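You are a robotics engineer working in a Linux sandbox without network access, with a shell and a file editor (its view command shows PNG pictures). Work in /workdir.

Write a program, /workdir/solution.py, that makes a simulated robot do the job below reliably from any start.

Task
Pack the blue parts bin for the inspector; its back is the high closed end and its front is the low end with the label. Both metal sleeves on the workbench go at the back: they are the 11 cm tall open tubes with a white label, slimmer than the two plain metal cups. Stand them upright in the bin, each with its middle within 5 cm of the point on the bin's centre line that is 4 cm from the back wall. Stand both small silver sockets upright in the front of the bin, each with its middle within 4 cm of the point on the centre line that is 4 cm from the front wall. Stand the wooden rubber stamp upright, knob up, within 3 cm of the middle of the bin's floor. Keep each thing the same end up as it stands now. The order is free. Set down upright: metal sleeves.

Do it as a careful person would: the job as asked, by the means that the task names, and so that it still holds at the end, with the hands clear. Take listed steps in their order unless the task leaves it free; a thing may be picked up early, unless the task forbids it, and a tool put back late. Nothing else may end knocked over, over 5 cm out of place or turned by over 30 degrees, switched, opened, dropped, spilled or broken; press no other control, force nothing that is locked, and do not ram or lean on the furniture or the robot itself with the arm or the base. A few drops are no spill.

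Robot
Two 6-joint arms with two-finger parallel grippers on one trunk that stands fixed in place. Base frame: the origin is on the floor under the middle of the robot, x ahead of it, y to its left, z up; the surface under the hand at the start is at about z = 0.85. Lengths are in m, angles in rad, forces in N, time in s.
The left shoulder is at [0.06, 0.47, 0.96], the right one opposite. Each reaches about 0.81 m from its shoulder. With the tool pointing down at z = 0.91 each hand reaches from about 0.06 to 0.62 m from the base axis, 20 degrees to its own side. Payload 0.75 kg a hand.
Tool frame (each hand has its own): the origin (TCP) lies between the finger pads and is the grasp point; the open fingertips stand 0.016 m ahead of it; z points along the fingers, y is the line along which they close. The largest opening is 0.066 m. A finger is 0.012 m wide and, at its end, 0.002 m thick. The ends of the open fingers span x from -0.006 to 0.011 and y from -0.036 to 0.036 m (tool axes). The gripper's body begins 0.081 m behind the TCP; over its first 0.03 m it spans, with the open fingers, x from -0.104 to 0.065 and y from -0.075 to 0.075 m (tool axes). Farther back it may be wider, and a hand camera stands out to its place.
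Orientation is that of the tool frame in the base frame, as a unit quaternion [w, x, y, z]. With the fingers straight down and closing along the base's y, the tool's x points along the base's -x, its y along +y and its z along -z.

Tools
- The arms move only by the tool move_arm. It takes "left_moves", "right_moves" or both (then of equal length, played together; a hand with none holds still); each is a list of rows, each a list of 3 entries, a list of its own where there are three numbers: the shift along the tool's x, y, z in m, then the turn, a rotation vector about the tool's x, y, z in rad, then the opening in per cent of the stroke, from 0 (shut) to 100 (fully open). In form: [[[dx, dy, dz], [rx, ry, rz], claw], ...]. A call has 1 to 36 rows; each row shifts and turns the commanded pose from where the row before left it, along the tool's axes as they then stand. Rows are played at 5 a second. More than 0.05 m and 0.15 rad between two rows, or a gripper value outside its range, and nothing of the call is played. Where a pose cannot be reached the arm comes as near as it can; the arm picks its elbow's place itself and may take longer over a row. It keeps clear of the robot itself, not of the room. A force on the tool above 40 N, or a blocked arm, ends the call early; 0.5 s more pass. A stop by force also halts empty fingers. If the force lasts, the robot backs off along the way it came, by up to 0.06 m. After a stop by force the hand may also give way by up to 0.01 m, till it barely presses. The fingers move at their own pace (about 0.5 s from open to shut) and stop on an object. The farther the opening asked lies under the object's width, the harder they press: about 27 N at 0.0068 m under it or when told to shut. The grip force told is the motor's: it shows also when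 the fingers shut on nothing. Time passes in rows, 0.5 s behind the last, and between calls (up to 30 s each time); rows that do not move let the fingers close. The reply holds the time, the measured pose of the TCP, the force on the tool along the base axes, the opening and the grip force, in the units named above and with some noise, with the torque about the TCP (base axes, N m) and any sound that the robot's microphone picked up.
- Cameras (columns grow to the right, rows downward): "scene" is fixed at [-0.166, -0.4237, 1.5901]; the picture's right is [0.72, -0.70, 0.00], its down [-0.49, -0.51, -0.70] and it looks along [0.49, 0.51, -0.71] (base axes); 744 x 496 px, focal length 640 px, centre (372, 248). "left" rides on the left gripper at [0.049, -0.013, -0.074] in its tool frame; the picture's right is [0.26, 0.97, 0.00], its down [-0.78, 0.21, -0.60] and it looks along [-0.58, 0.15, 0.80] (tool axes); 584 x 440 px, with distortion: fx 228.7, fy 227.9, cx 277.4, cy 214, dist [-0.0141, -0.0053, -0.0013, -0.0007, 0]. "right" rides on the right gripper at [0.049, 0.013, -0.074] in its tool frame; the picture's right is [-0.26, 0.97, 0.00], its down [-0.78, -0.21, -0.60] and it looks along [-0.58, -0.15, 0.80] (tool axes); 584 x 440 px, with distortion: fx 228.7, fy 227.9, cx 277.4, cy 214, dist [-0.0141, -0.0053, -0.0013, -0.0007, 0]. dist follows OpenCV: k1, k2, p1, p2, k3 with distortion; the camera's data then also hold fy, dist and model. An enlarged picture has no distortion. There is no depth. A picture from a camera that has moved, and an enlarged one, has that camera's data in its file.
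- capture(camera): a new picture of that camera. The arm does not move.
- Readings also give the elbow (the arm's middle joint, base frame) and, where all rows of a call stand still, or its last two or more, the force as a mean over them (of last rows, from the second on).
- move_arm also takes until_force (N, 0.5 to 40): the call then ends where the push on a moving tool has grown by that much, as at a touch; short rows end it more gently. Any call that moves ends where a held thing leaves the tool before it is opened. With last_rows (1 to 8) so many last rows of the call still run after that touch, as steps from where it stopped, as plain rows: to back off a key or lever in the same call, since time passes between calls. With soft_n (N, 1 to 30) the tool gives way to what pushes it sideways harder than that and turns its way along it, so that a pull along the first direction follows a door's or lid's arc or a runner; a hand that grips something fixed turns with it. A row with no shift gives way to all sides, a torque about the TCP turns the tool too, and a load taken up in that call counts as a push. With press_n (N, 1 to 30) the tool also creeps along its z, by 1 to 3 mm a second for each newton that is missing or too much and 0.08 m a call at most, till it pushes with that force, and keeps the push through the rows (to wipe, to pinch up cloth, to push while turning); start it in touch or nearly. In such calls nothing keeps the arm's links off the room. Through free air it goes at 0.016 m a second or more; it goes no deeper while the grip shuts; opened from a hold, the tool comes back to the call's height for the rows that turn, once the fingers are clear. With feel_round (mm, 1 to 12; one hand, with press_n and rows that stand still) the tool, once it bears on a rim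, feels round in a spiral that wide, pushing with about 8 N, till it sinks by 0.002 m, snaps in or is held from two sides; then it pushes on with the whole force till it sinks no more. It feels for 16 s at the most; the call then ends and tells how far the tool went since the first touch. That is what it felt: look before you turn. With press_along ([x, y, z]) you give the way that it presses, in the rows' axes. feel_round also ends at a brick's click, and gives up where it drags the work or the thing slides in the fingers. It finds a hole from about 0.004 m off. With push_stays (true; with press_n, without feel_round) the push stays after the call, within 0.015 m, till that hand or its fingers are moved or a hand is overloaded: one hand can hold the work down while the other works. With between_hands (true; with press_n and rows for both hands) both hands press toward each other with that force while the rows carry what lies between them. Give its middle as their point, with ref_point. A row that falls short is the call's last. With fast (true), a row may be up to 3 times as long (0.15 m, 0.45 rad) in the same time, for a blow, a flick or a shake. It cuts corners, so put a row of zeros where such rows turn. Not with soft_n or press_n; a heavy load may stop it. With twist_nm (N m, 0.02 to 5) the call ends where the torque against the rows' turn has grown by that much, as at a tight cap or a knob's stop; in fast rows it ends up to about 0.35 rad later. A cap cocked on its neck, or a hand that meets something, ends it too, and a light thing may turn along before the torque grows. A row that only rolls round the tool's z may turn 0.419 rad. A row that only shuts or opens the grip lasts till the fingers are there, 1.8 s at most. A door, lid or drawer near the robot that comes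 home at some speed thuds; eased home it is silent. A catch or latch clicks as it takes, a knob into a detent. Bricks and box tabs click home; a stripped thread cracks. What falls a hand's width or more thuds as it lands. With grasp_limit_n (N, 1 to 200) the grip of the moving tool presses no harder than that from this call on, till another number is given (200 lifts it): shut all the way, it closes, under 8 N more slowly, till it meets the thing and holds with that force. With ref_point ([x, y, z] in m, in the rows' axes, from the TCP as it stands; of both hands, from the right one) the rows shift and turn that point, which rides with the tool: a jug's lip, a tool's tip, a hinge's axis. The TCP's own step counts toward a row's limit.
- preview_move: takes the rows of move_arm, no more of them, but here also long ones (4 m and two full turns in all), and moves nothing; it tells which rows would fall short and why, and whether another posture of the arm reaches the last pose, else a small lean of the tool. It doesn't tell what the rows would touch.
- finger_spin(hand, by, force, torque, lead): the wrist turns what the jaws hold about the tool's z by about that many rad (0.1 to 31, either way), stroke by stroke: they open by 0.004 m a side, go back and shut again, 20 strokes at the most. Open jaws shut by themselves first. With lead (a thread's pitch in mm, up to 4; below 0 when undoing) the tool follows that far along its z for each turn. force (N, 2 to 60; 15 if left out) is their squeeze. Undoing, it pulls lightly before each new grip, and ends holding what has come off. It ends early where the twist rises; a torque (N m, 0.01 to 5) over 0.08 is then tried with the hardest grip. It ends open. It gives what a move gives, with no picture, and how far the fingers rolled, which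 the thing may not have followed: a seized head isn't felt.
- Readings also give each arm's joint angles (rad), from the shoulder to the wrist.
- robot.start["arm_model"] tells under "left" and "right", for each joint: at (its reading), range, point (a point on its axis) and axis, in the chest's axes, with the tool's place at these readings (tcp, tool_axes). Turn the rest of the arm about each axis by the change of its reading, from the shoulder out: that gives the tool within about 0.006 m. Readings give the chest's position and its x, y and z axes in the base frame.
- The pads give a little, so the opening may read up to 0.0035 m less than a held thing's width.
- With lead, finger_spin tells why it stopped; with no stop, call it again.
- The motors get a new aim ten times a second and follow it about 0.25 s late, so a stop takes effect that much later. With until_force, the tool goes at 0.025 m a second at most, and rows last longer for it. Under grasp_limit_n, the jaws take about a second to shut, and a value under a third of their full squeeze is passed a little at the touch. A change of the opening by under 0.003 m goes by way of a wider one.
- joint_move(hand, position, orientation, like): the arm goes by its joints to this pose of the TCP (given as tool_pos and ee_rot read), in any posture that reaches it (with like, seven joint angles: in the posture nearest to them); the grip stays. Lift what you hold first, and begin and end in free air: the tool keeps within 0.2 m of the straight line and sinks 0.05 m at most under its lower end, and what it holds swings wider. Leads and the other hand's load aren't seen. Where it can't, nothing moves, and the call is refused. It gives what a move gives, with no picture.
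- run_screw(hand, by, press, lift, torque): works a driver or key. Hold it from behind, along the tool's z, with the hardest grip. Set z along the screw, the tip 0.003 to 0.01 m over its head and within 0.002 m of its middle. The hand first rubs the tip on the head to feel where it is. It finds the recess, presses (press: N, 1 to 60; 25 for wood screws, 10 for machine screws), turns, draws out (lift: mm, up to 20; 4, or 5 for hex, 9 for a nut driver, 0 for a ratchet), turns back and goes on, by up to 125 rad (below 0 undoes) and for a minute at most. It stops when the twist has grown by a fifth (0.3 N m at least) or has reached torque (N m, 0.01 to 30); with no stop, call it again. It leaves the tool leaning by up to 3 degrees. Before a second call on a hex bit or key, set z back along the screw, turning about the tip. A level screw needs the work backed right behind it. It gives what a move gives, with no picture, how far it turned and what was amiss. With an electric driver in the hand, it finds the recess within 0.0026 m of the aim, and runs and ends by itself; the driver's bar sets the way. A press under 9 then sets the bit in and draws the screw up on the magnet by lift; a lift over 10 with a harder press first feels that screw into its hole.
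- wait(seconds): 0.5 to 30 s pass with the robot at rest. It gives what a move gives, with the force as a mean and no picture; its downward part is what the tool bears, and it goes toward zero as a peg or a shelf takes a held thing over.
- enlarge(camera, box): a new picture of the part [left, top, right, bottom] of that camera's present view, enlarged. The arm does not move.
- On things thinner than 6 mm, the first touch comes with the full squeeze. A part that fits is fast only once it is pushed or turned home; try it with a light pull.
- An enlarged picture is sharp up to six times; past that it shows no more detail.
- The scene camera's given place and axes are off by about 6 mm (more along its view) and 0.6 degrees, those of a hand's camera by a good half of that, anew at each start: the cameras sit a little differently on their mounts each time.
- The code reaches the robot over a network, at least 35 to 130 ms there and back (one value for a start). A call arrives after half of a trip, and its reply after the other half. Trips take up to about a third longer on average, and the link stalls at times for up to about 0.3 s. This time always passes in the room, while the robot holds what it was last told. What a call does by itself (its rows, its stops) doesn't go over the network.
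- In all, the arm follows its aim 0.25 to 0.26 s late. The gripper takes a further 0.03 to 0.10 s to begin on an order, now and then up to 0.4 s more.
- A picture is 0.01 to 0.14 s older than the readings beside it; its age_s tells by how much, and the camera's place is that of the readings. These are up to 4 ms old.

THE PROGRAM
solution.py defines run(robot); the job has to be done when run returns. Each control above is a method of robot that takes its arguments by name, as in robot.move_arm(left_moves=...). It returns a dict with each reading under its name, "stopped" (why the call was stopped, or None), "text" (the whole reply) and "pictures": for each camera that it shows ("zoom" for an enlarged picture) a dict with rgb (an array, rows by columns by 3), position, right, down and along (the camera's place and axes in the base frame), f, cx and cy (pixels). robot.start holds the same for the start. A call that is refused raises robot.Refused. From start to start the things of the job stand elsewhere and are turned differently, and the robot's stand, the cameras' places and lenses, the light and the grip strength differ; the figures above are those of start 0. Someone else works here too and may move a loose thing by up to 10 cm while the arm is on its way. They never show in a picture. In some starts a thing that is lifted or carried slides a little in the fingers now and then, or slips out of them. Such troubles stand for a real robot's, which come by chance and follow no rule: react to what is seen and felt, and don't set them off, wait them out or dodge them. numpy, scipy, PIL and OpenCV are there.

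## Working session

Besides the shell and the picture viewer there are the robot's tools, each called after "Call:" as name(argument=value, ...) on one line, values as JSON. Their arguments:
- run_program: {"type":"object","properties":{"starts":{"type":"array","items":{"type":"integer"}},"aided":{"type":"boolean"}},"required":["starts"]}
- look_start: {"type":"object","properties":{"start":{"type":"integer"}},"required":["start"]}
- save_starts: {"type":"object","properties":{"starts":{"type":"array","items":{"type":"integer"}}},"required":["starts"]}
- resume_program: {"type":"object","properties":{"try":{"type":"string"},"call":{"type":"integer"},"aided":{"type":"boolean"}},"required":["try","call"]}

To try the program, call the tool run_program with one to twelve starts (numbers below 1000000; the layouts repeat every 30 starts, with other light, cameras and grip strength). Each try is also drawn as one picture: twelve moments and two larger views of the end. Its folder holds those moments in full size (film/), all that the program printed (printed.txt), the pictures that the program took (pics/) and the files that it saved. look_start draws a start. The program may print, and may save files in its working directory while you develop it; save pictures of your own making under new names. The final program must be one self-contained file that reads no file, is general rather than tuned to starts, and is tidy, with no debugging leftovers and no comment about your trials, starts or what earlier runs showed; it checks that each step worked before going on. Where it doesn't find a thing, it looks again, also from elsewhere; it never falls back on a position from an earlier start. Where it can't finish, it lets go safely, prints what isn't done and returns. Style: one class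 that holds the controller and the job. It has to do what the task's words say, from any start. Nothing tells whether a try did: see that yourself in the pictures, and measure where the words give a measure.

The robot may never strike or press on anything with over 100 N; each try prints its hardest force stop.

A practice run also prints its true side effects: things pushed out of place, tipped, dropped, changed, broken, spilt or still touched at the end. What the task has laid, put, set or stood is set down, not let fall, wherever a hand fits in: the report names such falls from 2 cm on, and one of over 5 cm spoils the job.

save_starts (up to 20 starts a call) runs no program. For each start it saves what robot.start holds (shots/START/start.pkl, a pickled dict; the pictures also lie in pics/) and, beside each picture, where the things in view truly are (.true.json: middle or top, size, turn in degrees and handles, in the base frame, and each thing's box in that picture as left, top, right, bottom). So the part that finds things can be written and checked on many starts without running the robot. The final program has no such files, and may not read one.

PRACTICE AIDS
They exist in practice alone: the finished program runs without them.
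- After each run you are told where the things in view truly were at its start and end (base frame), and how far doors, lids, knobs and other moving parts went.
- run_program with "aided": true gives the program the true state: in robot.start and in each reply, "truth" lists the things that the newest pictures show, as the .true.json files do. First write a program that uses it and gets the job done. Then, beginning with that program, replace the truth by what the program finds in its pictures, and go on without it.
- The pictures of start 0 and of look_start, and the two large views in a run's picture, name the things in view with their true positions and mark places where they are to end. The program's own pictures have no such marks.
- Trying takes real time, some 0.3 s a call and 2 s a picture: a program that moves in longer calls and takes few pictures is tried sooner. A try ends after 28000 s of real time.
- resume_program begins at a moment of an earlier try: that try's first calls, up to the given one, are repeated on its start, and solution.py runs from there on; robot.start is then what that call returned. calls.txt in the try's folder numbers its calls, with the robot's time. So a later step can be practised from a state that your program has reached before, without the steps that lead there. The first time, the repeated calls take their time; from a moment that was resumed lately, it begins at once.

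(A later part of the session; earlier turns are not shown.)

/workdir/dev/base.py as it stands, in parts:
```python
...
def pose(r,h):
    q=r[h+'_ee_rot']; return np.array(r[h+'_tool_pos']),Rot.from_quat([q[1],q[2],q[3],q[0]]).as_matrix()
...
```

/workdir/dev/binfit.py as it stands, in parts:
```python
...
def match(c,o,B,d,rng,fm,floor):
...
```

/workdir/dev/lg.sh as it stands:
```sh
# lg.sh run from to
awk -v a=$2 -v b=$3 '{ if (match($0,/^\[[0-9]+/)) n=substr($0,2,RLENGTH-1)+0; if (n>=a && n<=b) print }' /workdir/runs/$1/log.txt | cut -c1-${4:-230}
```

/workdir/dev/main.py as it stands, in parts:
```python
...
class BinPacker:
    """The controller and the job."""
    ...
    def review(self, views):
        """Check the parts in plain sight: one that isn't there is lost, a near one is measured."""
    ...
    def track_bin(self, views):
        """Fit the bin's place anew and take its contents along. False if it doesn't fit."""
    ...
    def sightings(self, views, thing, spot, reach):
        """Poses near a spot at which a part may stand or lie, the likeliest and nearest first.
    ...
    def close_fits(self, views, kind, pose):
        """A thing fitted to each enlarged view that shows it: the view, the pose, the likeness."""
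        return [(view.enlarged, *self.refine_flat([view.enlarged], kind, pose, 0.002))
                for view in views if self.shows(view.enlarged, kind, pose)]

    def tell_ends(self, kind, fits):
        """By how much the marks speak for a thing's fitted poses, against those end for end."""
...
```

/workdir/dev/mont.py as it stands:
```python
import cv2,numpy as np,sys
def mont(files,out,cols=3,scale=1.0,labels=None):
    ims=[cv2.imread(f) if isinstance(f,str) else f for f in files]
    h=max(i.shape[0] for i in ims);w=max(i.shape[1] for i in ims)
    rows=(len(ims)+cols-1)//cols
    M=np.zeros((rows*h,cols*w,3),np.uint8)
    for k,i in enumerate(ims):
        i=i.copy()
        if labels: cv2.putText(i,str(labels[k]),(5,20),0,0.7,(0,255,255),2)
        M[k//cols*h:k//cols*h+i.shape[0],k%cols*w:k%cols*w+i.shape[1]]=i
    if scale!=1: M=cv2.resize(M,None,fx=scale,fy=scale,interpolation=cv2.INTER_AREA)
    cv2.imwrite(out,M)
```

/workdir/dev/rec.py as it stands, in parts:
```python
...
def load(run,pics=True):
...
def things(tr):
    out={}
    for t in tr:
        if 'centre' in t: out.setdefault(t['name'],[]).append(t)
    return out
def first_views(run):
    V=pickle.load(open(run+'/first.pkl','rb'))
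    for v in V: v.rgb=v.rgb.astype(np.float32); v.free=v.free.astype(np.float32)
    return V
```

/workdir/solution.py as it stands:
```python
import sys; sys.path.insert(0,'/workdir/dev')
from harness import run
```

```bash
cd /workdir; cat > dev/t40.py <<'E'
import sys,glob,re
from rec import *
for run in [r for a in sys.argv[1:] for r in sorted(glob.glob('/workdir/runs/%s*'%a))]:
    L=load(run,False); last=None; log=open(run+'/log.txt').readlines()
    for i,(n,kw,r) in enumerate(L):
        B=things(r.get('truth',[])).get('parts bin')
        if B:
            c=np.r_[B[0]['centre'][:2]]
            if last is not None and np.linalg.norm(c-last[1])>.0015:
                pl=[l for l in log if re.match(r'\[(\d+) t\d+\] (PLAN|replan)',l) and int(l[1:].split()[0])<i][-1]
                print(run[-12:],last[0],i,((c-last[1])*1e3).round(),pl.strip())
            last=(i,c)
E
python dev/t40.py 020 021 022
```

```text
020_start109 76 77 [-4.  0.] [64 t114] replan socket right cost 0.7 pitch -4 to bin(-56,14) up 1
021_start110 370 371 [0. 9.] [368 t529] replan sleeve right cost 3.1 pitch 35 to bin(50,-34) up 1
021_start110 371 372 [-14.  24.] [368 t529] replan sleeve right cost 3.1 pitch 35 to bin(50,-34) up 1
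021_start110 372 373 [  2. -12.] [368 t529] replan sleeve right cost 3.1 pitch 35 to bin(50,-34) up 1
021_start110 373 374 [ 1. -3.] [368 t529] replan sleeve right cost 3.1 pitch 35 to bin(50,-34) up 1
021_start110 375 376 [-1. -2.] [368 t529] replan sleeve right cost 3.1 pitch 35 to bin(50,-34) up 1
022_start122 75 76 [-3.  0.] [64 t121] replan socket right cost 0.9 pitch -9 to bin(-56,-21) up 1
022_start132 118 119 [-5.  0.] [107 t172] replan socket right cost 1.7 pitch -9 to bin(-56,-21) up 1
022_start134 75 76 [0. 3.] [64 t122] replan socket right cost 1.2 pitch -14 to bin(-56,28) up 1
```

```bash
cd /workdir; sh dev/lg.sh 022_start122 64 80; sh dev/lg.sh 022_start132 107 125; sh dev/lg.sh 022_start134 64 80;  sh dev/lg.sh 020_start109 64 82
```

```text
[64 t121]  in hand (1,-1,1) 0 deg socket(263,-108,1024) err(1,-3,0) T1
[64 t121]  bin True 0.70 [25] (-1,-1,1)
[64 t121]  review 
[64 t121] replan socket right cost 0.9 pitch -9 to bin(-56,-21) up 1
[69 t130]  lower True 0.035 (0,-1,-2)(0,0,2)(0,-1,6)(1,0,2)(1,0,1) [1.8, 2.8, 4.8] 1.8
[70 t130]  in hand (0,1,-1) 0 deg socket(262,-113,903) err(2,-1,-1) T0
[74 t134]  lower True -0.012 (0,0,0)(0,0,-1)(0,0,-1)(0,0,2) [1.9, 4.9, 14.0] 5.8
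[76 t136]  gap 34 -> 33.1 [0.7, 2.8, 10.6] foot 4 tilt 0
[79 t140]  lift True (-1,-2,-8)(-1,0,-3)(-1,0,-2)
[80 t140]  review 0.67 socket(259,-112,868) err(-1,1,0) T0
[107 t172]  in hand (0,1,2) 0 deg socket(316,-116,1023) err(1,-1,-0) T2
[107 t172]  bin True 0.74 [18] (-0,-1,-3)
[107 t172]  review 
[107 t172] replan socket right cost 1.7 pitch -9 to bin(-56,-21) up 1
[112 t181]  lower True 0.035 (2,0,-2)(1,1,1)(0,-1,1)(-1,-1,8)(0,0,2) [0.8, 1.3, 5.3] 2.0
[113 t181]  in hand (-1,0,1) 0 deg socket(314,-121,907) err(1,1,2) T1
[117 t185]  lower True -0.012 (-1,0,0)(1,0,-1)(0,0,0)(0,0,4) [5.8, 9.5, 15.2] 7.1
[119 t188]  gap 34 -> 33.2 [0.0, -0.2, 5.9] foot 4 tilt 1
[122 t191]  lift True (-2,-3,-8)(-1,0,-4)(0,0,0)
[123 t191]  review 0.78 socket(307,-125,868) err(-5,-2,0) T0
[125 t194]  lift True (-1,-2,0)(1,0,3)
[125 t194] PLAN socket right cost 2.1 pitch -14 to bin(-56,28) up 1
[64 t122]  in hand (-1,0,0) 0 deg socket(379,-40,1014) tilt2 err(1,-3,0) T3
[64 t122]  bin True 0.82 [28] (1,-1,-1)
[64 t122]  review 
[64 t122] replan socket right cost 1.2 pitch -14 to bin(-56,28) up 1
[69 t130]  lower True 0.035 (-1,0,6)(1,-1,1)(0,-1,5)(-1,-1,6)(1,1,4) [3.0, 4.5, 6.7] 3.5
[70 t130]  in hand (0,-0,-0) 0 deg socket(382,-41,907) err(1,-0,-1) T0
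[74 t135]  lower True -0.012 (0,0,1)(0,1,0)(0,-1,0)(1,0,1) [3.6, 5.3, 8.5] 4.7
[76 t138]  gap 34 -> 32.9 [5.0, 8.1, 6.3] foot 4 tilt 1
[79 t142]  lift True (-1,-2,-11)(-1,-2,-4)(-2,1,1)
[80 t142]  review 0.74 socket(381,-41,868) err(0,2,0) T0
[64 t114]  in hand (1,1,-0) 0 deg socket(282,-109,1024) err(1,-1,-1) T2
[64 t114]  bin True 0.73 [17] (-0,-0,5)
[64 t114]  review 0.77 sleeve(344,132,905) err(0,-1,0) T0
[64 t114] replan socket right cost 0.7 pitch -4 to bin(-56,14) up 1
[69 t123]  lower True 0.035 (-1,1,-2)(0,-1,1)(1,0,6)(1,1,1)(-1,0,1) [1.8, 2.6, 5.8] 2.2
[70 t123]  in hand (-1,2,0) 0 deg socket(281,-111,904) err(0,1,-1) T1
[75 t129]  lower True -0.012 (0,0,0)(0,-1,0)(0,0,1)(0,1,1)(0,1,6) [2.4, 4.6, 19.3] 7.9
[77 t131]  gap 34 -> 32.9 [6.4, 9.1, 10.8] foot 4 tilt 0
[80 t136]  lift True (-3,-1,-8)(-2,0,-4)(0,-1,0)
[81 t136]  review 0.72 socket(277,-114,868) err(-5,-2,0) T0
```

```bash
cd /workdir; cat > dev/t41.py <<'E'
from off import *
from rec import first_views
import warnings; warnings.simplefilter('error')
run='runs/022_start122'
b=BinPacker.__new__(BinPacker); b.__dict__.update(pickle.loads(open(f'{run}/state_44.pkl','rb').read())); V=first_views(run); b.first_views=V
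for t in b.parts:
    print(t.kind,len(b.sightings(V[:3],t,t.pose[:3,3],0)),len(b.sightings(V[:3],t,np.array([1.5,2,0]),.17)),len(b.sightings(V[:3],t,np.array([.16,.68,0]),.015)),b.close_fits([],t.kind,t.pose),b.tell_ends(t.kind,[]))
b.look=lambda c:V[0]
print(b.track_bin([])); b.review([])
E
python dev/t41.py 2>&1 | grep -v -e ResourceWarning -e 'Exception ignored' | tail; cp dev/main.py solution.py; python -c "import ast;ast.parse(open('solution.py').read())"; grep -n -i -e 'open(' -e pickle -e truth -e 'import ' -e print solution.py
```

```text
    b=BinPacker.__new__(BinPacker); b.__dict__.update(pickle.loads(open(f'{run}/state_44.pkl','rb').read())); V=first_views(run); b.first_views=V
Traceback (most recent call last):
  File "/workdir/dev/rec.py", line 37, in first_views
    V=pickle.load(open(run+'/first.pkl','rb'))
sleeve 0 0 0 [] 0.0
sleeve 0 0 0 [] 0.0
stamp 0 0 0 [] 1.0
socket 0 0 0 [] 0.0
socket 0 0 0 [] 0.0
False
6:from functools import cache
7:from itertools import product
8:from types import SimpleNamespace
10:import cv2
11:import numpy as np
12:from scipy.spatial.transform import Rotation
1572:            print("Not done: the bin was not found, nothing is packed.")
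1574:            print(f"Not done: not standing in its place in the bin: {', '.join(left)}.")
1576:            print("The bin is packed.")
```

Call:
run_program(starts=[1000,1001,1002,1003,1004,1005,1006,1007,1008,1009,1010,1011])

```text
start 1000: the program ran to its end; ended at 383 s after 254 calls; force stops 0; side effects: none; picture: runs/023_start1000/film.png
truly, at the start (base frame, m): socket middle [0.275, 0.085, 0.864], turned -49.0 degrees; parts bin top [0.335, -0.09, 0.854], turned -64.0 degrees; socket middle [0.295, -0.326, 0.864], turned 74.0 degrees; rubber stamp middle [0.405, 0.305, 0.889], turned -90.0 degrees; metal sleeve middle [0.395, 0.082, 0.905], turned -22.0 degrees; metal sleeve middle [0.378, -0.396, 0.905], turned -165.0 degrees; scouring pad middle [0.545, -0.255, 0.855]; parts bin middle [0.335, -0.09, 0.912], turned -64.0 degrees; dust cap middle [0.57, -0.53, 0.858], turned -90.0 degrees; belt sander middle [0.669, -0.332, 0.868], turned -90.0 degrees; sander trigger middle [0.751, -0.293, 0.902], turned to -0.0 degrees (shut 0.0, open 6.0); filter housing middle [0.605, 0.165, 0.995], turned -86.0 degrees; filter bowl middle [0.54, 0.375, 0.91], turned -90.0 degrees
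truly, at the end (base frame, m): socket middle [0.271, -0.088, 0.868], turned -20.0 degrees; parts bin top [0.335, -0.09, 0.854], turned -64.0 degrees; socket middle [0.293, -0.128, 0.868], turned 83.0 degrees; rubber stamp middle [0.333, -0.105, 0.893], turned -109.0 degrees; metal sleeve middle [0.399, -0.099, 0.909], turned -27.0 degrees; metal sleeve middle [0.36, -0.041, 0.909], turned -129.0 degrees; filter bowl middle [0.54, 0.375, 0.91], turned -90.0 degrees; dust cap middle [0.57, -0.53, 0.858], turned -90.0 degrees
truly, parts that move: sander trigger turns from 0 (shut) to 6 (open) degrees: -0 at the start, -0 to -0 on the way, -0 at the end
The bin is packed.

start 1001: the program ran to its end; ended at 530 s after 342 calls; force stops 0; side effects: none; picture: runs/023_start1001/film.png
truly, at the start (base frame, m): socket middle [0.276, -0.01, 0.864], turned 143.0 degrees; parts bin top [0.392, -0.109, 0.854], turned 176.0 degrees; socket middle [0.278, -0.399, 0.864], turned -80.0 degrees; rubber stamp middle [0.296, 0.182, 0.889], turned -90.0 degrees; metal sleeve middle [0.367, 0.17, 0.905], turned -87.0 degrees; metal sleeve middle [0.409, -0.28, 0.905], turned 9.0 degrees; parts bin middle [0.392, -0.109, 0.912], turned 176.0 degrees; scouring pad middle [0.545, -0.255, 0.855]; filter housing middle [0.605, 0.165, 0.995], turned -86.0 degrees; filter bowl middle [0.54, 0.375, 0.91], turned -90.0 degrees; dust cap middle [0.57, -0.53, 0.858], turned -90.0 degrees
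truly, at the end (base frame, m): socket middle [0.424, -0.051, 0.868], turned 119.0 degrees; parts bin top [0.392, -0.11, 0.854], turned 176.0 degrees; socket middle [0.381, -0.049, 0.868], turned -42.0 degrees; rubber stamp middle [0.407, -0.102, 0.893], turned -136.0 degrees; metal sleeve middle [0.424, -0.154, 0.909], turned 176.0 degrees; metal sleeve middle [0.354, -0.152, 0.909], turned -83.0 degrees; filter bowl middle [0.54, 0.375, 0.91], turned -90.0 degrees; sponge middle [0.54, 0.52, 0.866]; dust cap middle [0.57, -0.53, 0.858], turned -90.0 degrees
truly, parts that move: sander trigger turns from 0 (shut) to 6 (open) degrees: -0 at the start, -0 to -0 on the way, -0 at the end
The bin is packed.

start 1002: the program ran to its end; ended at 414 s after 295 calls; force stops 0; side effects: none; picture: runs/023_start1002/film.png
truly, at the start (base frame, m): socket middle [0.295, 0.005, 0.864], turned 18.0 degrees; parts bin top [0.37, -0.1, 0.854], turned -90.0 degrees; socket middle [0.294, -0.258, 0.864], turned 102.0 degrees; rubber stamp middle [0.271, 0.132, 0.889], turned -90.0 degrees; metal sleeve middle [0.359, 0.037, 0.905], turned 9.0 degrees; metal sleeve middle [0.394, -0.307, 0.905], turned -11.0 degrees; parts bin middle [0.37, -0.1, 0.912], turned -90.0 degrees; scouring pad middle [0.545, -0.255, 0.855]; filter housing middle [0.605, 0.165, 0.995], turned -86.0 degrees; dust cap middle [0.57, -0.53, 0.858], turned -90.0 degrees; sander trigger middle [0.751, -0.293, 0.902], turned to -0.0 degrees (shut 0.0, open 6.0)
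truly, at the end (base frame, m): socket middle [0.313, -0.127, 0.868], turned -31.0 degrees; parts bin top [0.37, -0.1, 0.854], turned -90.0 degrees; socket middle [0.315, -0.084, 0.868], turned -108.0 degrees; rubber stamp middle [0.36, -0.086, 0.893], turned -92.0 degrees; metal sleeve middle [0.415, -0.064, 0.909], turned -5.0 degrees; metal sleeve middle [0.415, -0.133, 0.909], turned 4.0 degrees; dust cap middle [0.57, -0.53, 0.858], turned -90.0 degrees
truly, parts that move: sander trigger turns from 0 (shut) to 6 (open) degrees: -0 at the start, -0 to -0 on the way, -0 at the end
The bin is packed.

start 1003: the program ran to its end; ended at 431 s after 297 calls; force stops 0; side effects: none; picture: runs/023_start1003/film.png
truly, at the start (base frame, m): socket middle [0.298, 0.033, 0.864], turned -75.0 degrees; parts bin top [0.334, -0.085, 0.854], turned 86.0 degrees; socket middle [0.299, -0.333, 0.864], turned 70.0 degrees; rubber stamp middle [0.387, 0.327, 0.889], turned -90.0 degrees; metal sleeve middle [0.435, 0.097, 0.905], turned 176.0 degrees; metal sleeve middle [0.428, -0.235, 0.905], turned 164.0 degrees; parts bin middle [0.334, -0.085, 0.912], turned 86.0 degrees; scouring pad middle [0.545, -0.255, 0.855]; filter housing middle [0.605, 0.165, 0.995], turned -86.0 degrees; filter bowl middle [0.54, 0.375, 0.91], turned -90.0 degrees; dust cap middle [0.57, -0.53, 0.858], turned -90.0 degrees; sander trigger middle [0.751, -0.293, 0.902], turned to -0.0 degrees (shut 0.0, open 6.0); belt sander middle [0.669, -0.332, 0.868], turned -90.0 degrees; filter bowl middle [0.65, 0.39, 0.91], turned -90.0 degrees
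truly, at the end (base frame, m): socket middle [0.393, -0.06, 0.868], turned -36.0 degrees; parts bin top [0.333, -0.086, 0.854], turned 86.0 degrees; socket middle [0.39, -0.103, 0.868], turned 80.0 degrees; rubber stamp middle [0.343, -0.098, 0.893], turned -97.0 degrees; metal sleeve middle [0.289, -0.117, 0.909], turned 144.0 degrees; metal sleeve middle [0.294, -0.047, 0.909], turned -170.0 degrees; filter bowl middle [0.54, 0.375, 0.91], turned -90.0 degrees; sponge middle [0.54, 0.52, 0.866]; dust cap middle [0.57, -0.53, 0.858], turned -90.0 degrees
truly, parts that move: sander trigger turns from 0 (shut) to 6 (open) degrees: -0 at the start, -0 to -0 on the way, -0 at the end
The bin is packed.

start 1004: the program ran to its end; ended at 579 s after 373 calls; force stops 0; side effects: none; picture: runs/023_start1004/film.png
truly, at the start (base frame, m): socket middle [0.271, 0.055, 0.864], turned -12.0 degrees; parts bin top [0.356, -0.101, 0.854], turned -177.0 degrees; socket middle [0.278, -0.331, 0.864], turned -17.0 degrees; rubber stamp middle [0.283, 0.334, 0.889], turned -90.0 degrees; metal sleeve middle [0.396, 0.178, 0.905], turned 161.0 degrees; metal sleeve middle [0.372, -0.27, 0.905], turned 95.0 degrees; parts bin middle [0.356, -0.101, 0.912], turned -177.0 degrees; scouring pad middle [0.545, -0.255, 0.855]; filter housing middle [0.605, 0.165, 0.995], turned -86.0 degrees; filter bowl middle [0.54, 0.375, 0.91], turned -90.0 degrees; dust cap middle [0.57, -0.53, 0.858], turned -90.0 degrees; sander trigger middle [0.751, -0.293, 0.902], turned to -0.0 degrees (shut 0.0, open 6.0); belt sander middle [0.669, -0.332, 0.868], turned -90.0 degrees
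truly, at the end (base frame, m): socket middle [0.383, -0.045, 0.868], turned 18.0 degrees; parts bin top [0.356, -0.101, 0.854], turned -177.0 degrees; socket middle [0.339, -0.044, 0.868], turned 1.0 degrees; rubber stamp middle [0.343, -0.093, 0.893], turned 136.0 degrees; metal sleeve middle [0.391, -0.143, 0.909], turned 84.0 degrees; metal sleeve middle [0.325, -0.148, 0.909], turned -172.0 degrees; filter bowl middle [0.54, 0.375, 0.91], turned -90.0 degrees; dust cap middle [0.57, -0.53, 0.858], turned -90.0 degrees
truly, parts that move: sander trigger turns from 0 (shut) to 6 (open) degrees: -0 at the start, -0 to -0 on the way, -0 at the end
The bin is packed.

start 1005: the program ran to its end; ended at 712 s after 476 calls; force stops 0; side effects: none; picture: runs/023_start1005/film.png
truly, at the start (base frame, m): socket middle [0.302, 0.072, 0.864], turned -58.0 degrees; parts bin top [0.311, -0.118, 0.854], turned -114.0 degrees; socket middle [0.284, -0.34, 0.864], turned -109.0 degrees; rubber stamp middle [0.363, 0.322, 0.889], turned -90.0 degrees; metal sleeve middle [0.422, 0.129, 0.905], turned -180.0 degrees; metal sleeve middle [0.395, -0.303, 0.905], turned 78.0 degrees; parts bin middle [0.311, -0.118, 0.912], turned -114.0 degrees; scouring pad middle [0.545, -0.255, 0.855]; filter housing middle [0.605, 0.165, 0.995], turned -86.0 degrees; filter bowl middle [0.54, 0.375, 0.91], turned -90.0 degrees; dust cap middle [0.57, -0.53, 0.858], turned -90.0 degrees; sander trigger middle [0.751, -0.293, 0.902], turned to -0.0 degrees (shut 0.0, open 6.0); belt sander middle [0.669, -0.332, 0.868], turned -90.0 degrees
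truly, at the end (base frame, m): socket middle [0.271, -0.07, 0.868], turned -57.0 degrees; parts bin top [0.311, -0.119, 0.854], turned -114.0 degrees; socket middle [0.259, -0.094, 0.868], turned -101.0 degrees; rubber stamp middle [0.295, -0.119, 0.893], turned -110.0 degrees; metal sleeve middle [0.364, -0.105, 0.909], turned 177.0 degrees; metal sleeve middle [0.337, -0.167, 0.909], turned 40.0 degrees; filter bowl middle [0.54, 0.375, 0.91], turned -90.0 degrees; dust cap middle [0.57, -0.53, 0.858], turned -90.0 degrees
truly, parts that move: sander trigger turns from 0 (shut) to 6 (open) degrees: -0 at the start, -0 to -0 on the way, -0 at the end; tare key slides from 0 (shut) to 2 (open) mm: -0 at the start, -0 to -0 on the way, -0 at the end
The bin is packed.

start 1006: the program ran to its end; ended at 388 s after 257 calls; force stops 0; side effects: none; picture: runs/023_start1006/film.png
truly, at the start (base frame, m): socket middle [0.264, 0.12, 0.864], turned 119.0 degrees; parts bin top [0.325, -0.05, 0.854], turned -93.0 degrees; socket middle [0.268, -0.252, 0.864], turned 154.0 degrees; rubber stamp middle [0.315, 0.22, 0.889], turned -90.0 degrees; metal sleeve middle [0.412, 0.201, 0.905], turned 11.0 degrees; metal sleeve middle [0.327, -0.197, 0.905], turned 87.0 degrees; parts bin middle [0.325, -0.05, 0.912], turned -93.0 degrees; filter housing middle [0.605, 0.215, 0.995], turned -86.0 degrees; scouring pad middle [0.545, -0.205, 0.855]; filter bowl middle [0.54, 0.425, 0.91], turned -90.0 degrees
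truly, at the end (base frame, m): socket middle [0.271, -0.033, 0.868], turned 116.0 degrees; parts bin top [0.325, -0.05, 0.854], turned -93.0 degrees; socket middle [0.267, -0.068, 0.868], turned 40.0 degrees; rubber stamp middle [0.31, -0.052, 0.893], turned -108.0 degrees; metal sleeve middle [0.37, -0.09, 0.909], turned -8.0 degrees; metal sleeve middle [0.374, -0.015, 0.909], turned 99.0 degrees; sponge middle [0.54, 0.57, 0.866]; dust cap middle [0.57, -0.48, 0.858], turned -90.0 degrees
truly, parts that move: sander trigger turns from 0 (shut) to 6 (open) degrees: -0 at the start, -0 to -0 on the way, -0 at the end
The bin is packed.

start 1007: the program ran to its end; ended at 547 s after 375 calls; force stops 0; side effects: none; picture: runs/023_start1007/film.png
truly, at the start (base frame, m): socket middle [0.339, 0.131, 0.864], turned -46.0 degrees; parts bin top [0.404, -0.07, 0.854], turned -3.0 degrees; socket middle [0.356, -0.348, 0.864], turned -84.0 degrees; rubber stamp middle [0.342, 0.22, 0.889], turned -90.0 degrees; metal sleeve middle [0.485, 0.218, 0.905], turned 172.0 degrees; metal sleeve middle [0.394, -0.236, 0.905], turned -94.0 degrees; parts bin middle [0.404, -0.07, 0.912], turned -3.0 degrees; scouring pad middle [0.595, -0.205, 0.855]; filter housing middle [0.655, 0.215, 0.995], turned -86.0 degrees; filter bowl middle [0.59, 0.425, 0.91], turned -90.0 degrees
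truly, at the end (base frame, m): socket middle [0.371, -0.124, 0.868], turned 11.0 degrees; parts bin top [0.404, -0.07, 0.854], turned -3.0 degrees; socket middle [0.409, -0.127, 0.868], turned -27.0 degrees; rubber stamp middle [0.403, -0.078, 0.893], turned -2.0 degrees; metal sleeve middle [0.372, -0.023, 0.909], turned 152.0 degrees; metal sleeve middle [0.442, -0.025, 0.909], turned -143.0 degrees; filter bowl middle [0.59, 0.425, 0.91], turned -90.0 degrees; sponge middle [0.59, 0.57, 0.866]; dust cap middle [0.62, -0.48, 0.858], turned -90.0 degrees
truly, parts that move: sander trigger turns from 0 (shut) to 6 (open) degrees: -0 at the start, -0 to -0 on the way, -0 at the end
The bin is packed.

start 1008: the program ran to its end; ended at 474 s after 334 calls; force stops 0; side effects: none; picture: runs/023_start1008/film.png
truly, at the start (base frame, m): socket middle [0.334, 0.088, 0.864], turned -162.0 degrees; socket middle [0.316, -0.302, 0.864], turned 52.0 degrees; rubber stamp middle [0.299, 0.186, 0.889], turned -90.0 degrees; metal sleeve middle [0.456, 0.098, 0.905], turned -22.0 degrees; metal sleeve middle [0.466, -0.312, 0.905], turned 108.0 degrees; parts bin middle [0.371, -0.057, 0.912], turned 74.0 degrees; scouring pad middle [0.595, -0.205, 0.855]; dust cap middle [0.62, -0.48, 0.858], turned -90.0 degrees; filter housing middle [0.655, 0.215, 0.995], turned -86.0 degrees
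truly, at the end (base frame, m): socket middle [0.42, -0.093, 0.868], turned -163.0 degrees; parts bin top [0.371, -0.055, 0.854], turned 74.0 degrees; socket middle [0.43, -0.056, 0.868], turned 66.0 degrees; rubber stamp middle [0.377, -0.07, 0.893], turned -106.0 degrees; metal sleeve middle [0.319, -0.08, 0.909], turned -43.0 degrees; metal sleeve middle [0.338, -0.009, 0.909], turned 152.0 degrees; dust cap middle [0.62, -0.48, 0.858], turned -90.0 degrees
truly, parts that move: sander trigger turns from 0 (shut) to 6 (open) degrees: -0 at the start, -0 to -0 on the way, -0 at the end
The bin is packed.

start 1009: the program ran to its end; ended at 540 s after 373 calls; force stops 0; side effects: none; picture: runs/023_start1009/film.png
truly, at the start (base frame, m): socket middle [0.248, 0.037, 0.864], turned -69.0 degrees; parts bin top [0.337, -0.121, 0.854], turned -87.0 degrees; socket middle [0.261, -0.378, 0.864], turned 170.0 degrees; rubber stamp middle [0.408, 0.237, 0.889], turned -90.0 degrees; metal sleeve middle [0.343, 0.135, 0.905], turned 87.0 degrees; metal sleeve middle [0.381, -0.273, 0.905], turned -20.0 degrees; parts bin middle [0.337, -0.121, 0.912], turned -87.0 degrees; scouring pad middle [0.545, -0.255, 0.855]; filter housing middle [0.605, 0.165, 0.995], turned -86.0 degrees; filter bowl middle [0.54, 0.375, 0.91], turned -90.0 degrees
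truly, at the end (base frame, m): socket middle [0.282, -0.137, 0.868], turned -58.0 degrees; socket middle [0.28, -0.102, 0.868], turned -143.0 degrees; rubber stamp middle [0.329, -0.129, 0.893], turned -135.0 degrees; metal sleeve middle [0.389, -0.081, 0.909], turned 76.0 degrees; metal sleeve middle [0.383, -0.153, 0.909], turned 2.0 degrees; dust cap middle [0.57, -0.53, 0.858], turned -90.0 degrees
truly, parts that move: sander trigger turns from 0 (shut) to 6 (open) degrees: -0 at the start, -0 to -0 on the way, -0 at the end
The bin is packed.

start 1010: the program ran to its end; ended at 438 s after 299 calls; force stops 0; side effects: none; picture: runs/023_start1010/film.png
truly, at the start (base frame, m): socket middle [0.302, 0.035, 0.864], turned -60.0 degrees; parts bin top [0.325, -0.111, 0.854], turned 102.0 degrees; socket middle [0.298, -0.403, 0.864], turned -86.0 degrees; rubber stamp middle [0.423, 0.208, 0.889], turned -90.0 degrees; metal sleeve middle [0.39, 0.078, 0.905], turned -75.0 degrees; metal sleeve middle [0.434, -0.387, 0.905], turned 17.0 degrees; parts bin middle [0.325, -0.111, 0.912], turned 102.0 degrees; scouring pad middle [0.545, -0.305, 0.855]; filter housing middle [0.605, 0.115, 0.995], turned -86.0 degrees; filter bowl middle [0.54, 0.325, 0.91], turned -90.0 degrees
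truly, at the end (base frame, m): socket middle [0.387, -0.127, 0.868], turned -109.0 degrees; socket middle [0.379, -0.082, 0.868], turned -44.0 degrees; rubber stamp middle [0.342, -0.105, 0.893], turned -91.0 degrees; metal sleeve middle [0.29, -0.155, 0.909], turned -93.0 degrees; metal sleeve middle [0.277, -0.086, 0.909], turned 71.0 degrees; sponge middle [0.54, 0.47, 0.866]; filter bowl middle [0.54, 0.325, 0.91], turned -90.0 degrees; dust cap middle [0.57, -0.58, 0.858], turned -90.0 degrees; scouring pad middle [0.545, -0.305, 0.855]; steel parts dish middle [0.6, 0.61, 0.871], turned -90.0 degrees
truly, parts that move: sander trigger turns from 0 (shut) to 6 (open) degrees: -0 at the start, -0 to -0 on the way, -0 at the end
The bin is packed.

start 1011: the program ran to its end; ended at 511 s after 360 calls; force stops 0; side effects: none; picture: runs/023_start1011/film.png
truly, at the start (base frame, m): socket middle [0.261, -0.016, 0.864], turned -55.0 degrees; parts bin top [0.331, -0.151, 0.854], turned 76.0 degrees; socket middle [0.262, -0.335, 0.864], turned -148.0 degrees; rubber stamp middle [0.28, 0.304, 0.889], turned -90.0 degrees; metal sleeve middle [0.429, -0.002, 0.905], turned 178.0 degrees; metal sleeve middle [0.433, -0.432, 0.905], turned -7.0 degrees; parts bin middle [0.331, -0.151, 0.912], turned 76.0 degrees; filter housing middle [0.605, 0.115, 0.995], turned -86.0 degrees; scouring pad middle [0.545, -0.305, 0.855]; filter bowl middle [0.54, 0.325, 0.91], turned -90.0 degrees
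truly, at the end (base frame, m): socket middle [0.379, -0.194, 0.868], turned -68.0 degrees; socket middle [0.393, -0.143, 0.868], turned -134.0 degrees; rubber stamp middle [0.337, -0.166, 0.893], turned 119.0 degrees; metal sleeve middle [0.292, -0.103, 0.909], turned -153.0 degrees; metal sleeve middle [0.276, -0.174, 0.909], turned 35.0 degrees; dust cap middle [0.57, -0.58, 0.858], turned -90.0 degrees; parts bin middle [0.331, -0.152, 0.912], turned 75.0 degrees; scouring pad middle [0.545, -0.305, 0.855]
truly, parts that move: sander trigger turns from 0 (shut) to 6 (open) degrees: -0 at the start, -0 to -0 on the way, -0 at the end
The bin is packed.
```

```bash
cd /workdir; cat > dev/measure.py <<'E'
import sys,numpy as np
for l in sys.stdin:
    v=list(map(float,l.split())); n=int(v[0]); b=np.array(v[1:3]); a=np.radians(v[3]+90); u=np.array([np.cos(a),np.sin(a)]); P=np.reshape(v[4:],(5,2))
    d=[np.linalg.norm(p-b-g*u) for p,g in zip(P,(-70.5,-70.5,0,70.5,70.5))]
    print(n,'sockets %.0f %.0f (40)  stamp %.0f (30)  sleeves %.0f %.0f (50)'%tuple(d),'OK' if all(np.less(d,(40,40,30,50,50))) else 'FAIL')
E
python dev/measure.py <<'E'
1000 335 -90 -64 271 -88 293 -128 333 -105 399 -99 360 -41
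1001 392 -110 176 424 -51 381 -49 407 -102 424 -154 354 -152
1002 370 -100 -90 313 -127 315 -84 360 -86 415 -64 415 -133
1003 333 -86 86 393 -60 390 -103 343 -98 289 -117 294 -47
1004 356 -101 -177 383 -45 339 -44 343 -93 391 -143 325 -148
1005 311 -119 -114 271 -70 259 -94 295 -119 364 -105 337 -167
1006 325 -50 -93 271 -33 267 -68 310 -52 370 -90 374 -15
1007 404 -70 -3 371 -124 409 -127 403 -78 372 -23 442 -25
1008 371 -55 74 420 -93 430 -56 377 -70 319 -80 338 -9
1009 337 -121 -87 282 -137 280 -102 329 -129 389 -81 383 -153
1010 325 -111 102 387 -127 379 -82 342 -105 290 -155 277 -86
1011 331 -152 75 379 -194 393 -143 337 -166 292 -103 276 -174
E
ls runs/023_start1005; head -c 600 runs/023_start1005/calls.txt; grep -i -l -e thud -e 'left the tool' -e stopped runs/023_*/calls.txt runs/021_start110/calls.txt; for r in runs/023_*; do echo $r $(grep -c enlarge $r/calls.txt); done
```

```text
1000 sockets 33 23 (40)  stamp 15 (30)  sleeves 40 42 (50) OK
1001 sockets 29 18 (40)  stamp 17 (30)  sleeves 45 44 (50) OK
1002 sockets 30 22 (40)  stamp 17 (30)  sleeves 44 42 (50) OK
1003 sockets 33 18 (40)  stamp 16 (30)  sleeves 45 46 (50) OK
1004 sockets 34 19 (40)  stamp 15 (30)  sleeves 42 42 (50) OK
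1005 sockets 32 13 (40)  stamp 16 (30)  sleeves 44 43 (50) OK
1006 sockets 21 25 (40)  stamp 15 (30)  sleeves 44 44 (50) OK
1007 sockets 34 16 (40)  stamp 8 (30)  sleeves 43 43 (50) OK
1008 sockets 26 20 (40)  stamp 16 (30)  sleeves 47 44 (50) OK
1009 sockets 20 26 (40)  stamp 11 (30)  sleeves 41 43 (50) OK
1010 sockets 31 21 (40)  stamp 18 (30)  sleeves 45 45 (50) OK
1011 sockets 31 28 (40)  stamp 15 (30)  sleeves 42 42 (50) OK
calls.txt
film
film.png
pics
printed.txt
solution.py
1 3.4 s move_arm
2 6.0 s move_arm
3 6.1 s capture
4 9.0 s move_arm
5 9.1 s capture
6 11.3 s move_arm
7 11.4 s capture
8 13.1 s move_arm
9 13.2 s capture
10 15.8 s move_arm
11 15.9 s capture
12 20.1 s move_arm
13 20.2 s capture
14 23.3 s move_arm
15 23.4 s capture
16 26.4 s move_arm
17 26.5 s capture
18 29.9 s move_arm
19 30.0 s capture
20 32.7 s move_arm
21 32.8 s capture
22 36.6 s move_arm
23 36.7 s capture
24 39.8 s move_arm
25 42.8 s move_arm
26 42.9 s capture
27 45.2 s move_arm
28 45.2 s capture
29 46.9 s move_arm
30 47.0 s capture
31 49.6 s move_arm
32 49.7 s capture
33 54.8 s move_arm
34runs/023_start1000 4
runs/023_start1001 4
runs/023_start1002 4
runs/023_start1003 4
runs/023_start1004 8
runs/023_start1005 9
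runs/023_start1006 4
runs/023_start1007 4
runs/023_start1008 8
runs/023_start1009 10
runs/023_start1010 4
runs/023_start1011 11
```

View /workdir/runs/023_start1005/film.png

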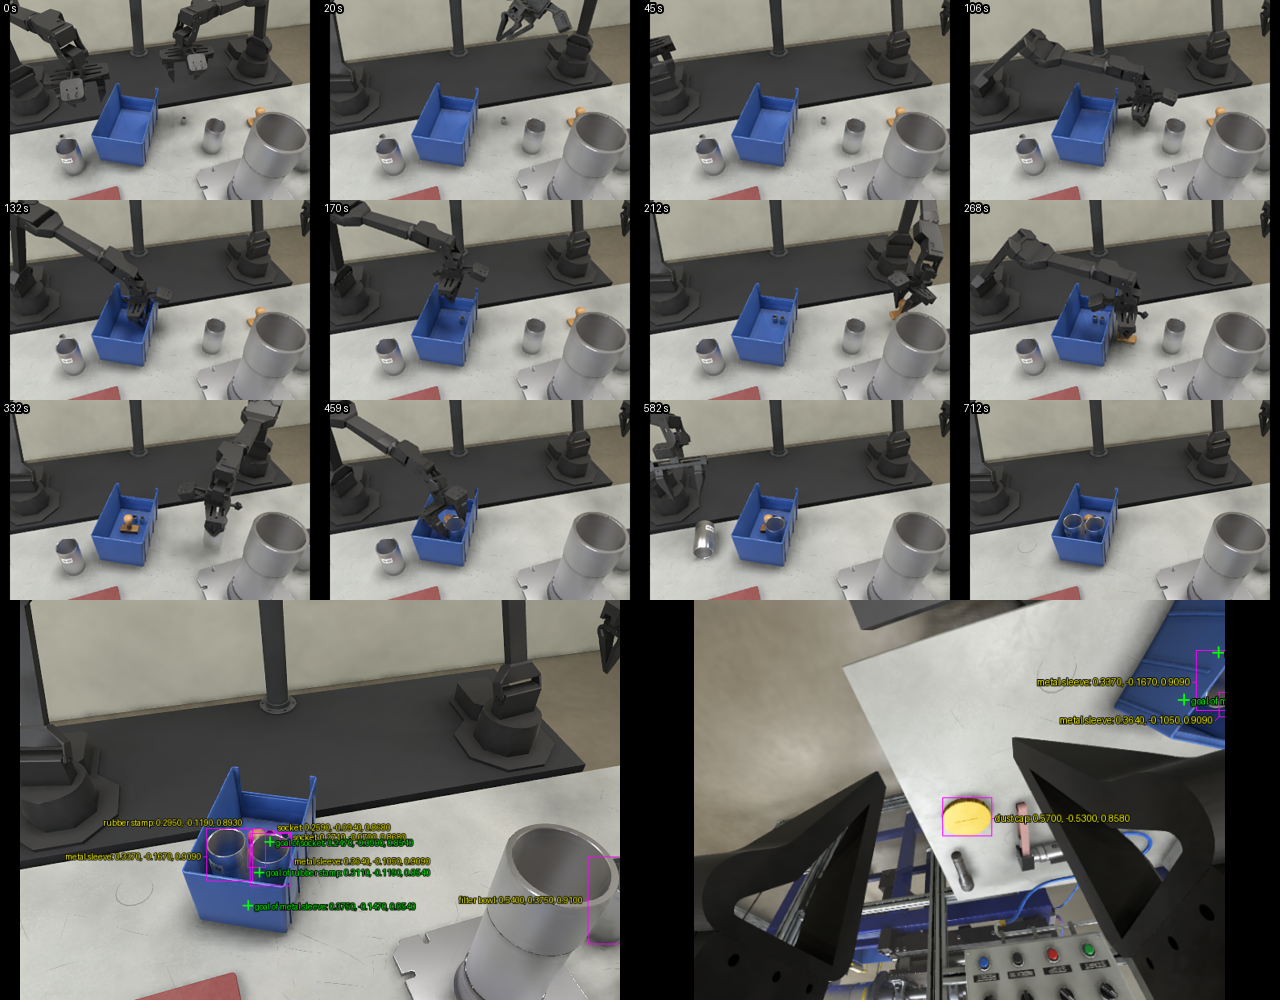

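```bash
cd /workdir/dev; cat > t42.py <<'E'
import sys,glob
from mont import mont
fs=[];L=[]
for r in sys.argv[1:]:
    P=[p for p in sorted(glob.glob('/workdir/runs/%s/pics/*.png'%r))]
    k=[i for i,p in enumerate(P) if 'zoom' in p][0]
    for p in P[k-7:k-3]+[P[k]]: fs.append(p); L.append(r[9:]+' '+p.split('/')[-1][:-4])
mont(fs,'a.jpg',5,.62,L)
E
python t42.py 023_start1004 023_start1005 023_start1008 023_start1009 023_start1011; for r in 1004 1005 1008 1009 1011; do ls ../runs/023_start$r/pics | grep 'zoom.png' | tr '\n' ' '; echo; done
```

```text
308_zoom.png 311_zoom.png 314_zoom.png 318_zoom.png 403_zoom.png 406_zoom.png 410_zoom.png 413_zoom.png 
302_zoom.png 305_zoom.png 308_zoom.png 381_zoom.png 384_zoom.png 511_zoom.png 514_zoom.png 518_zoom.png 521_zoom.png 
264_zoom.png 267_zoom.png 270_zoom.png 273_zoom.png 361_zoom.png 364_zoom.png 368_zoom.png 371_zoom.png 
082_zoom.png 085_zoom.png 089_zoom.png 094_zoom.png 097_zoom.png 100_zoom.png 401_zoom.png 404_zoom.png 409_zoom.png 412_zoom.png 
262_zoom.png 265_zoom.png 268_zoom.png 272_zoom.png 294_zoom.png 297_zoom.png 300_zoom.png 389_zoom.png 392_zoom.png 396_zoom.png 399_zoom.png 
```

View /workdir/dev/a.jpg

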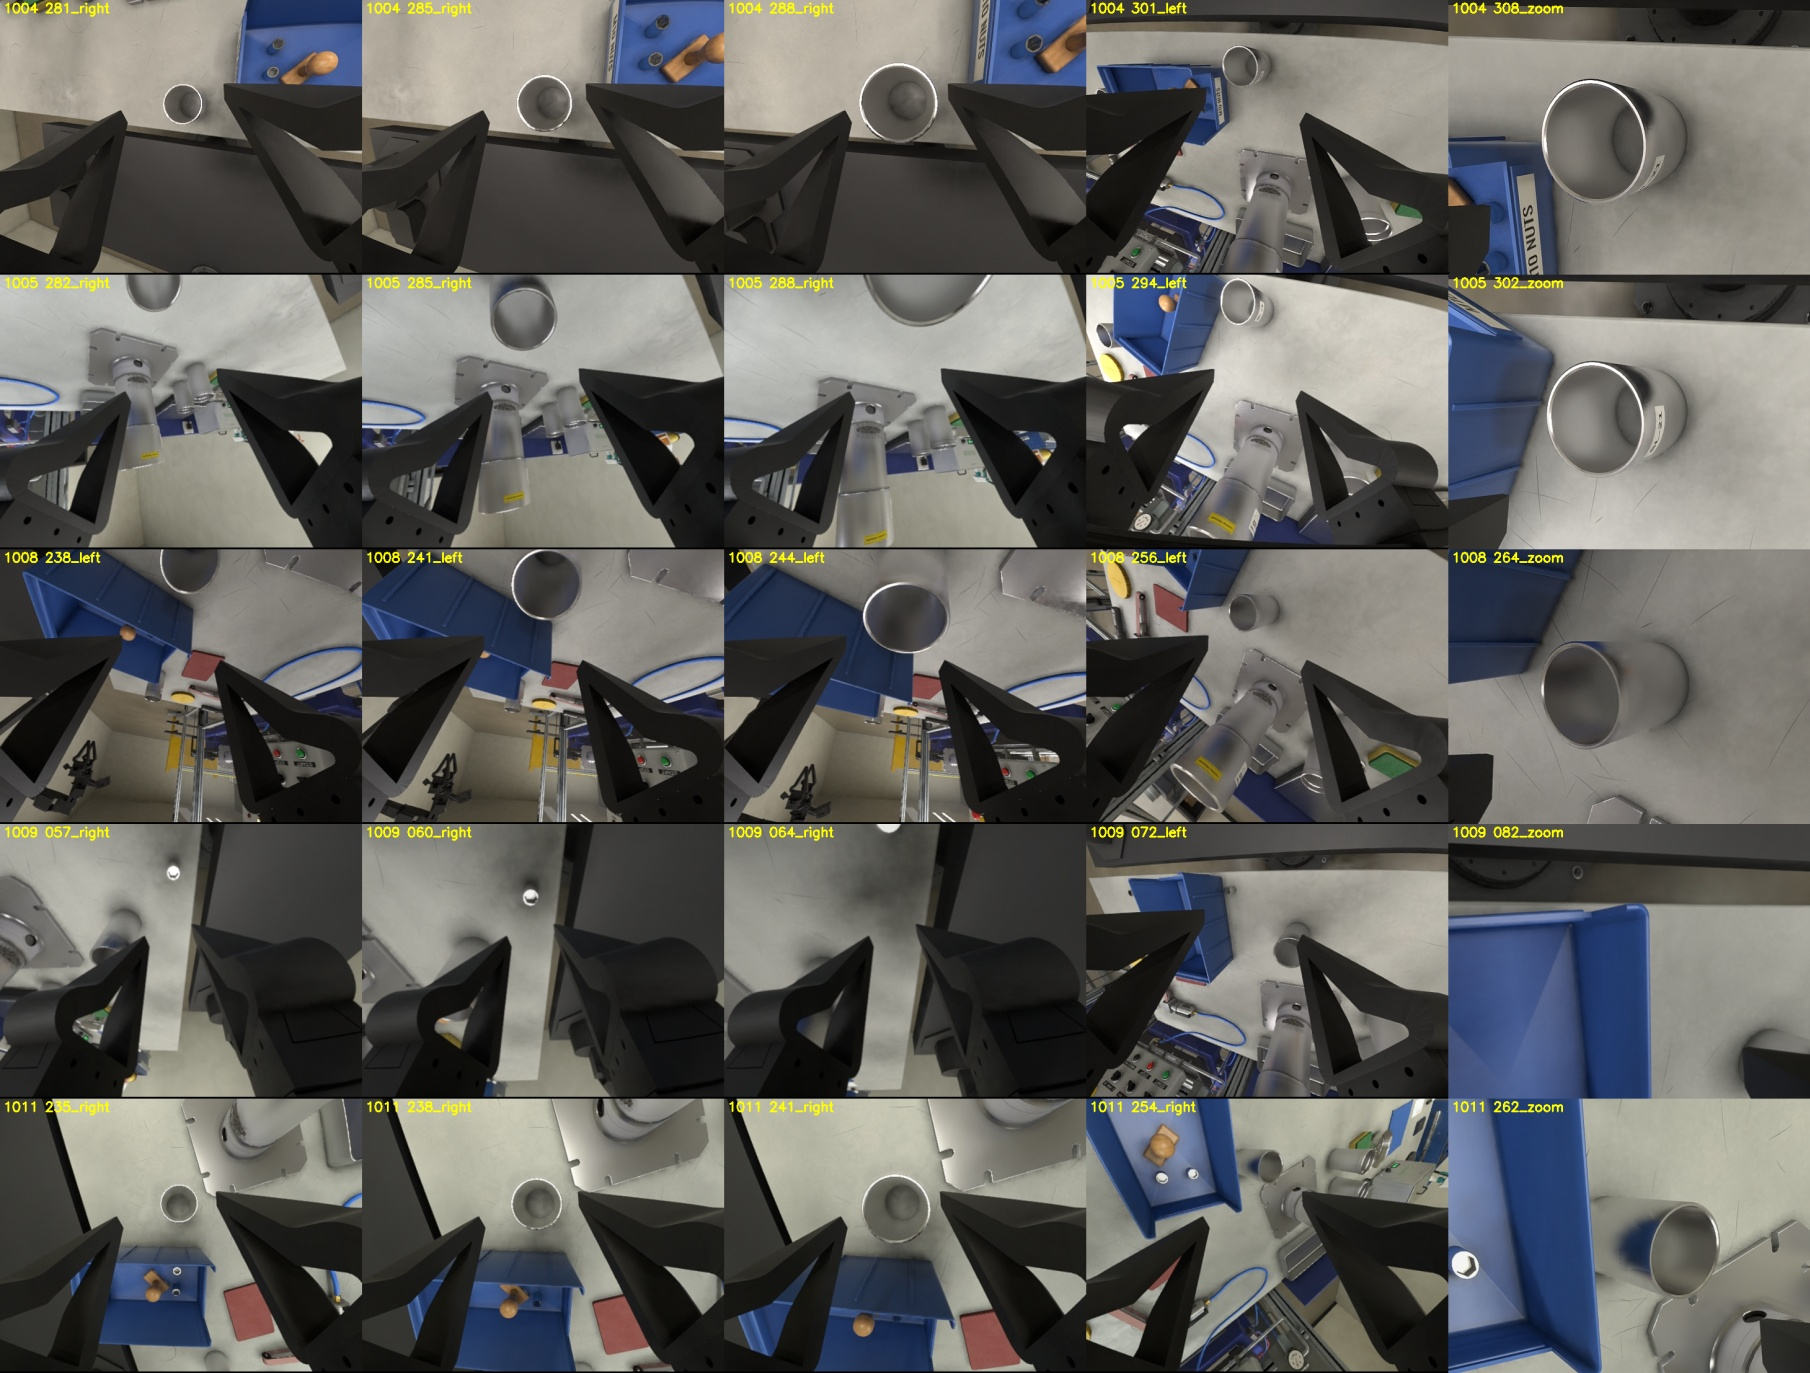

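```bash
cd /workdir; cp solution.py dev/good_023.py; printf "import sys; sys.path.insert(0,'/workdir/dev')\nfrom harness import run\n" > solution.py; sed -n 255,275p runs/023_start1004/calls.txt | tr '\n' ';'
```

```text
255 400.0 s move_arm;256 401.3 s move_arm;257 402.3 s move_arm;258 403.8 s move_arm;259 405.4 s move_arm;260 406.6 s move_arm;261 408.9 s move_arm;262 410.0 s move_arm;263 416.6 s move_arm;264 419.7 s move_arm;265 419.8 s capture;266 422.5 s move_arm;267 422.6 s capture;268 425.4 s move_arm;269 425.6 s capture;270 432.1 s move_arm;271 432.3 s capture;272 432.4 s enlarge;273 435.1 s move_arm;274 435.2 s capture;275 435.3 s enlarge;
```

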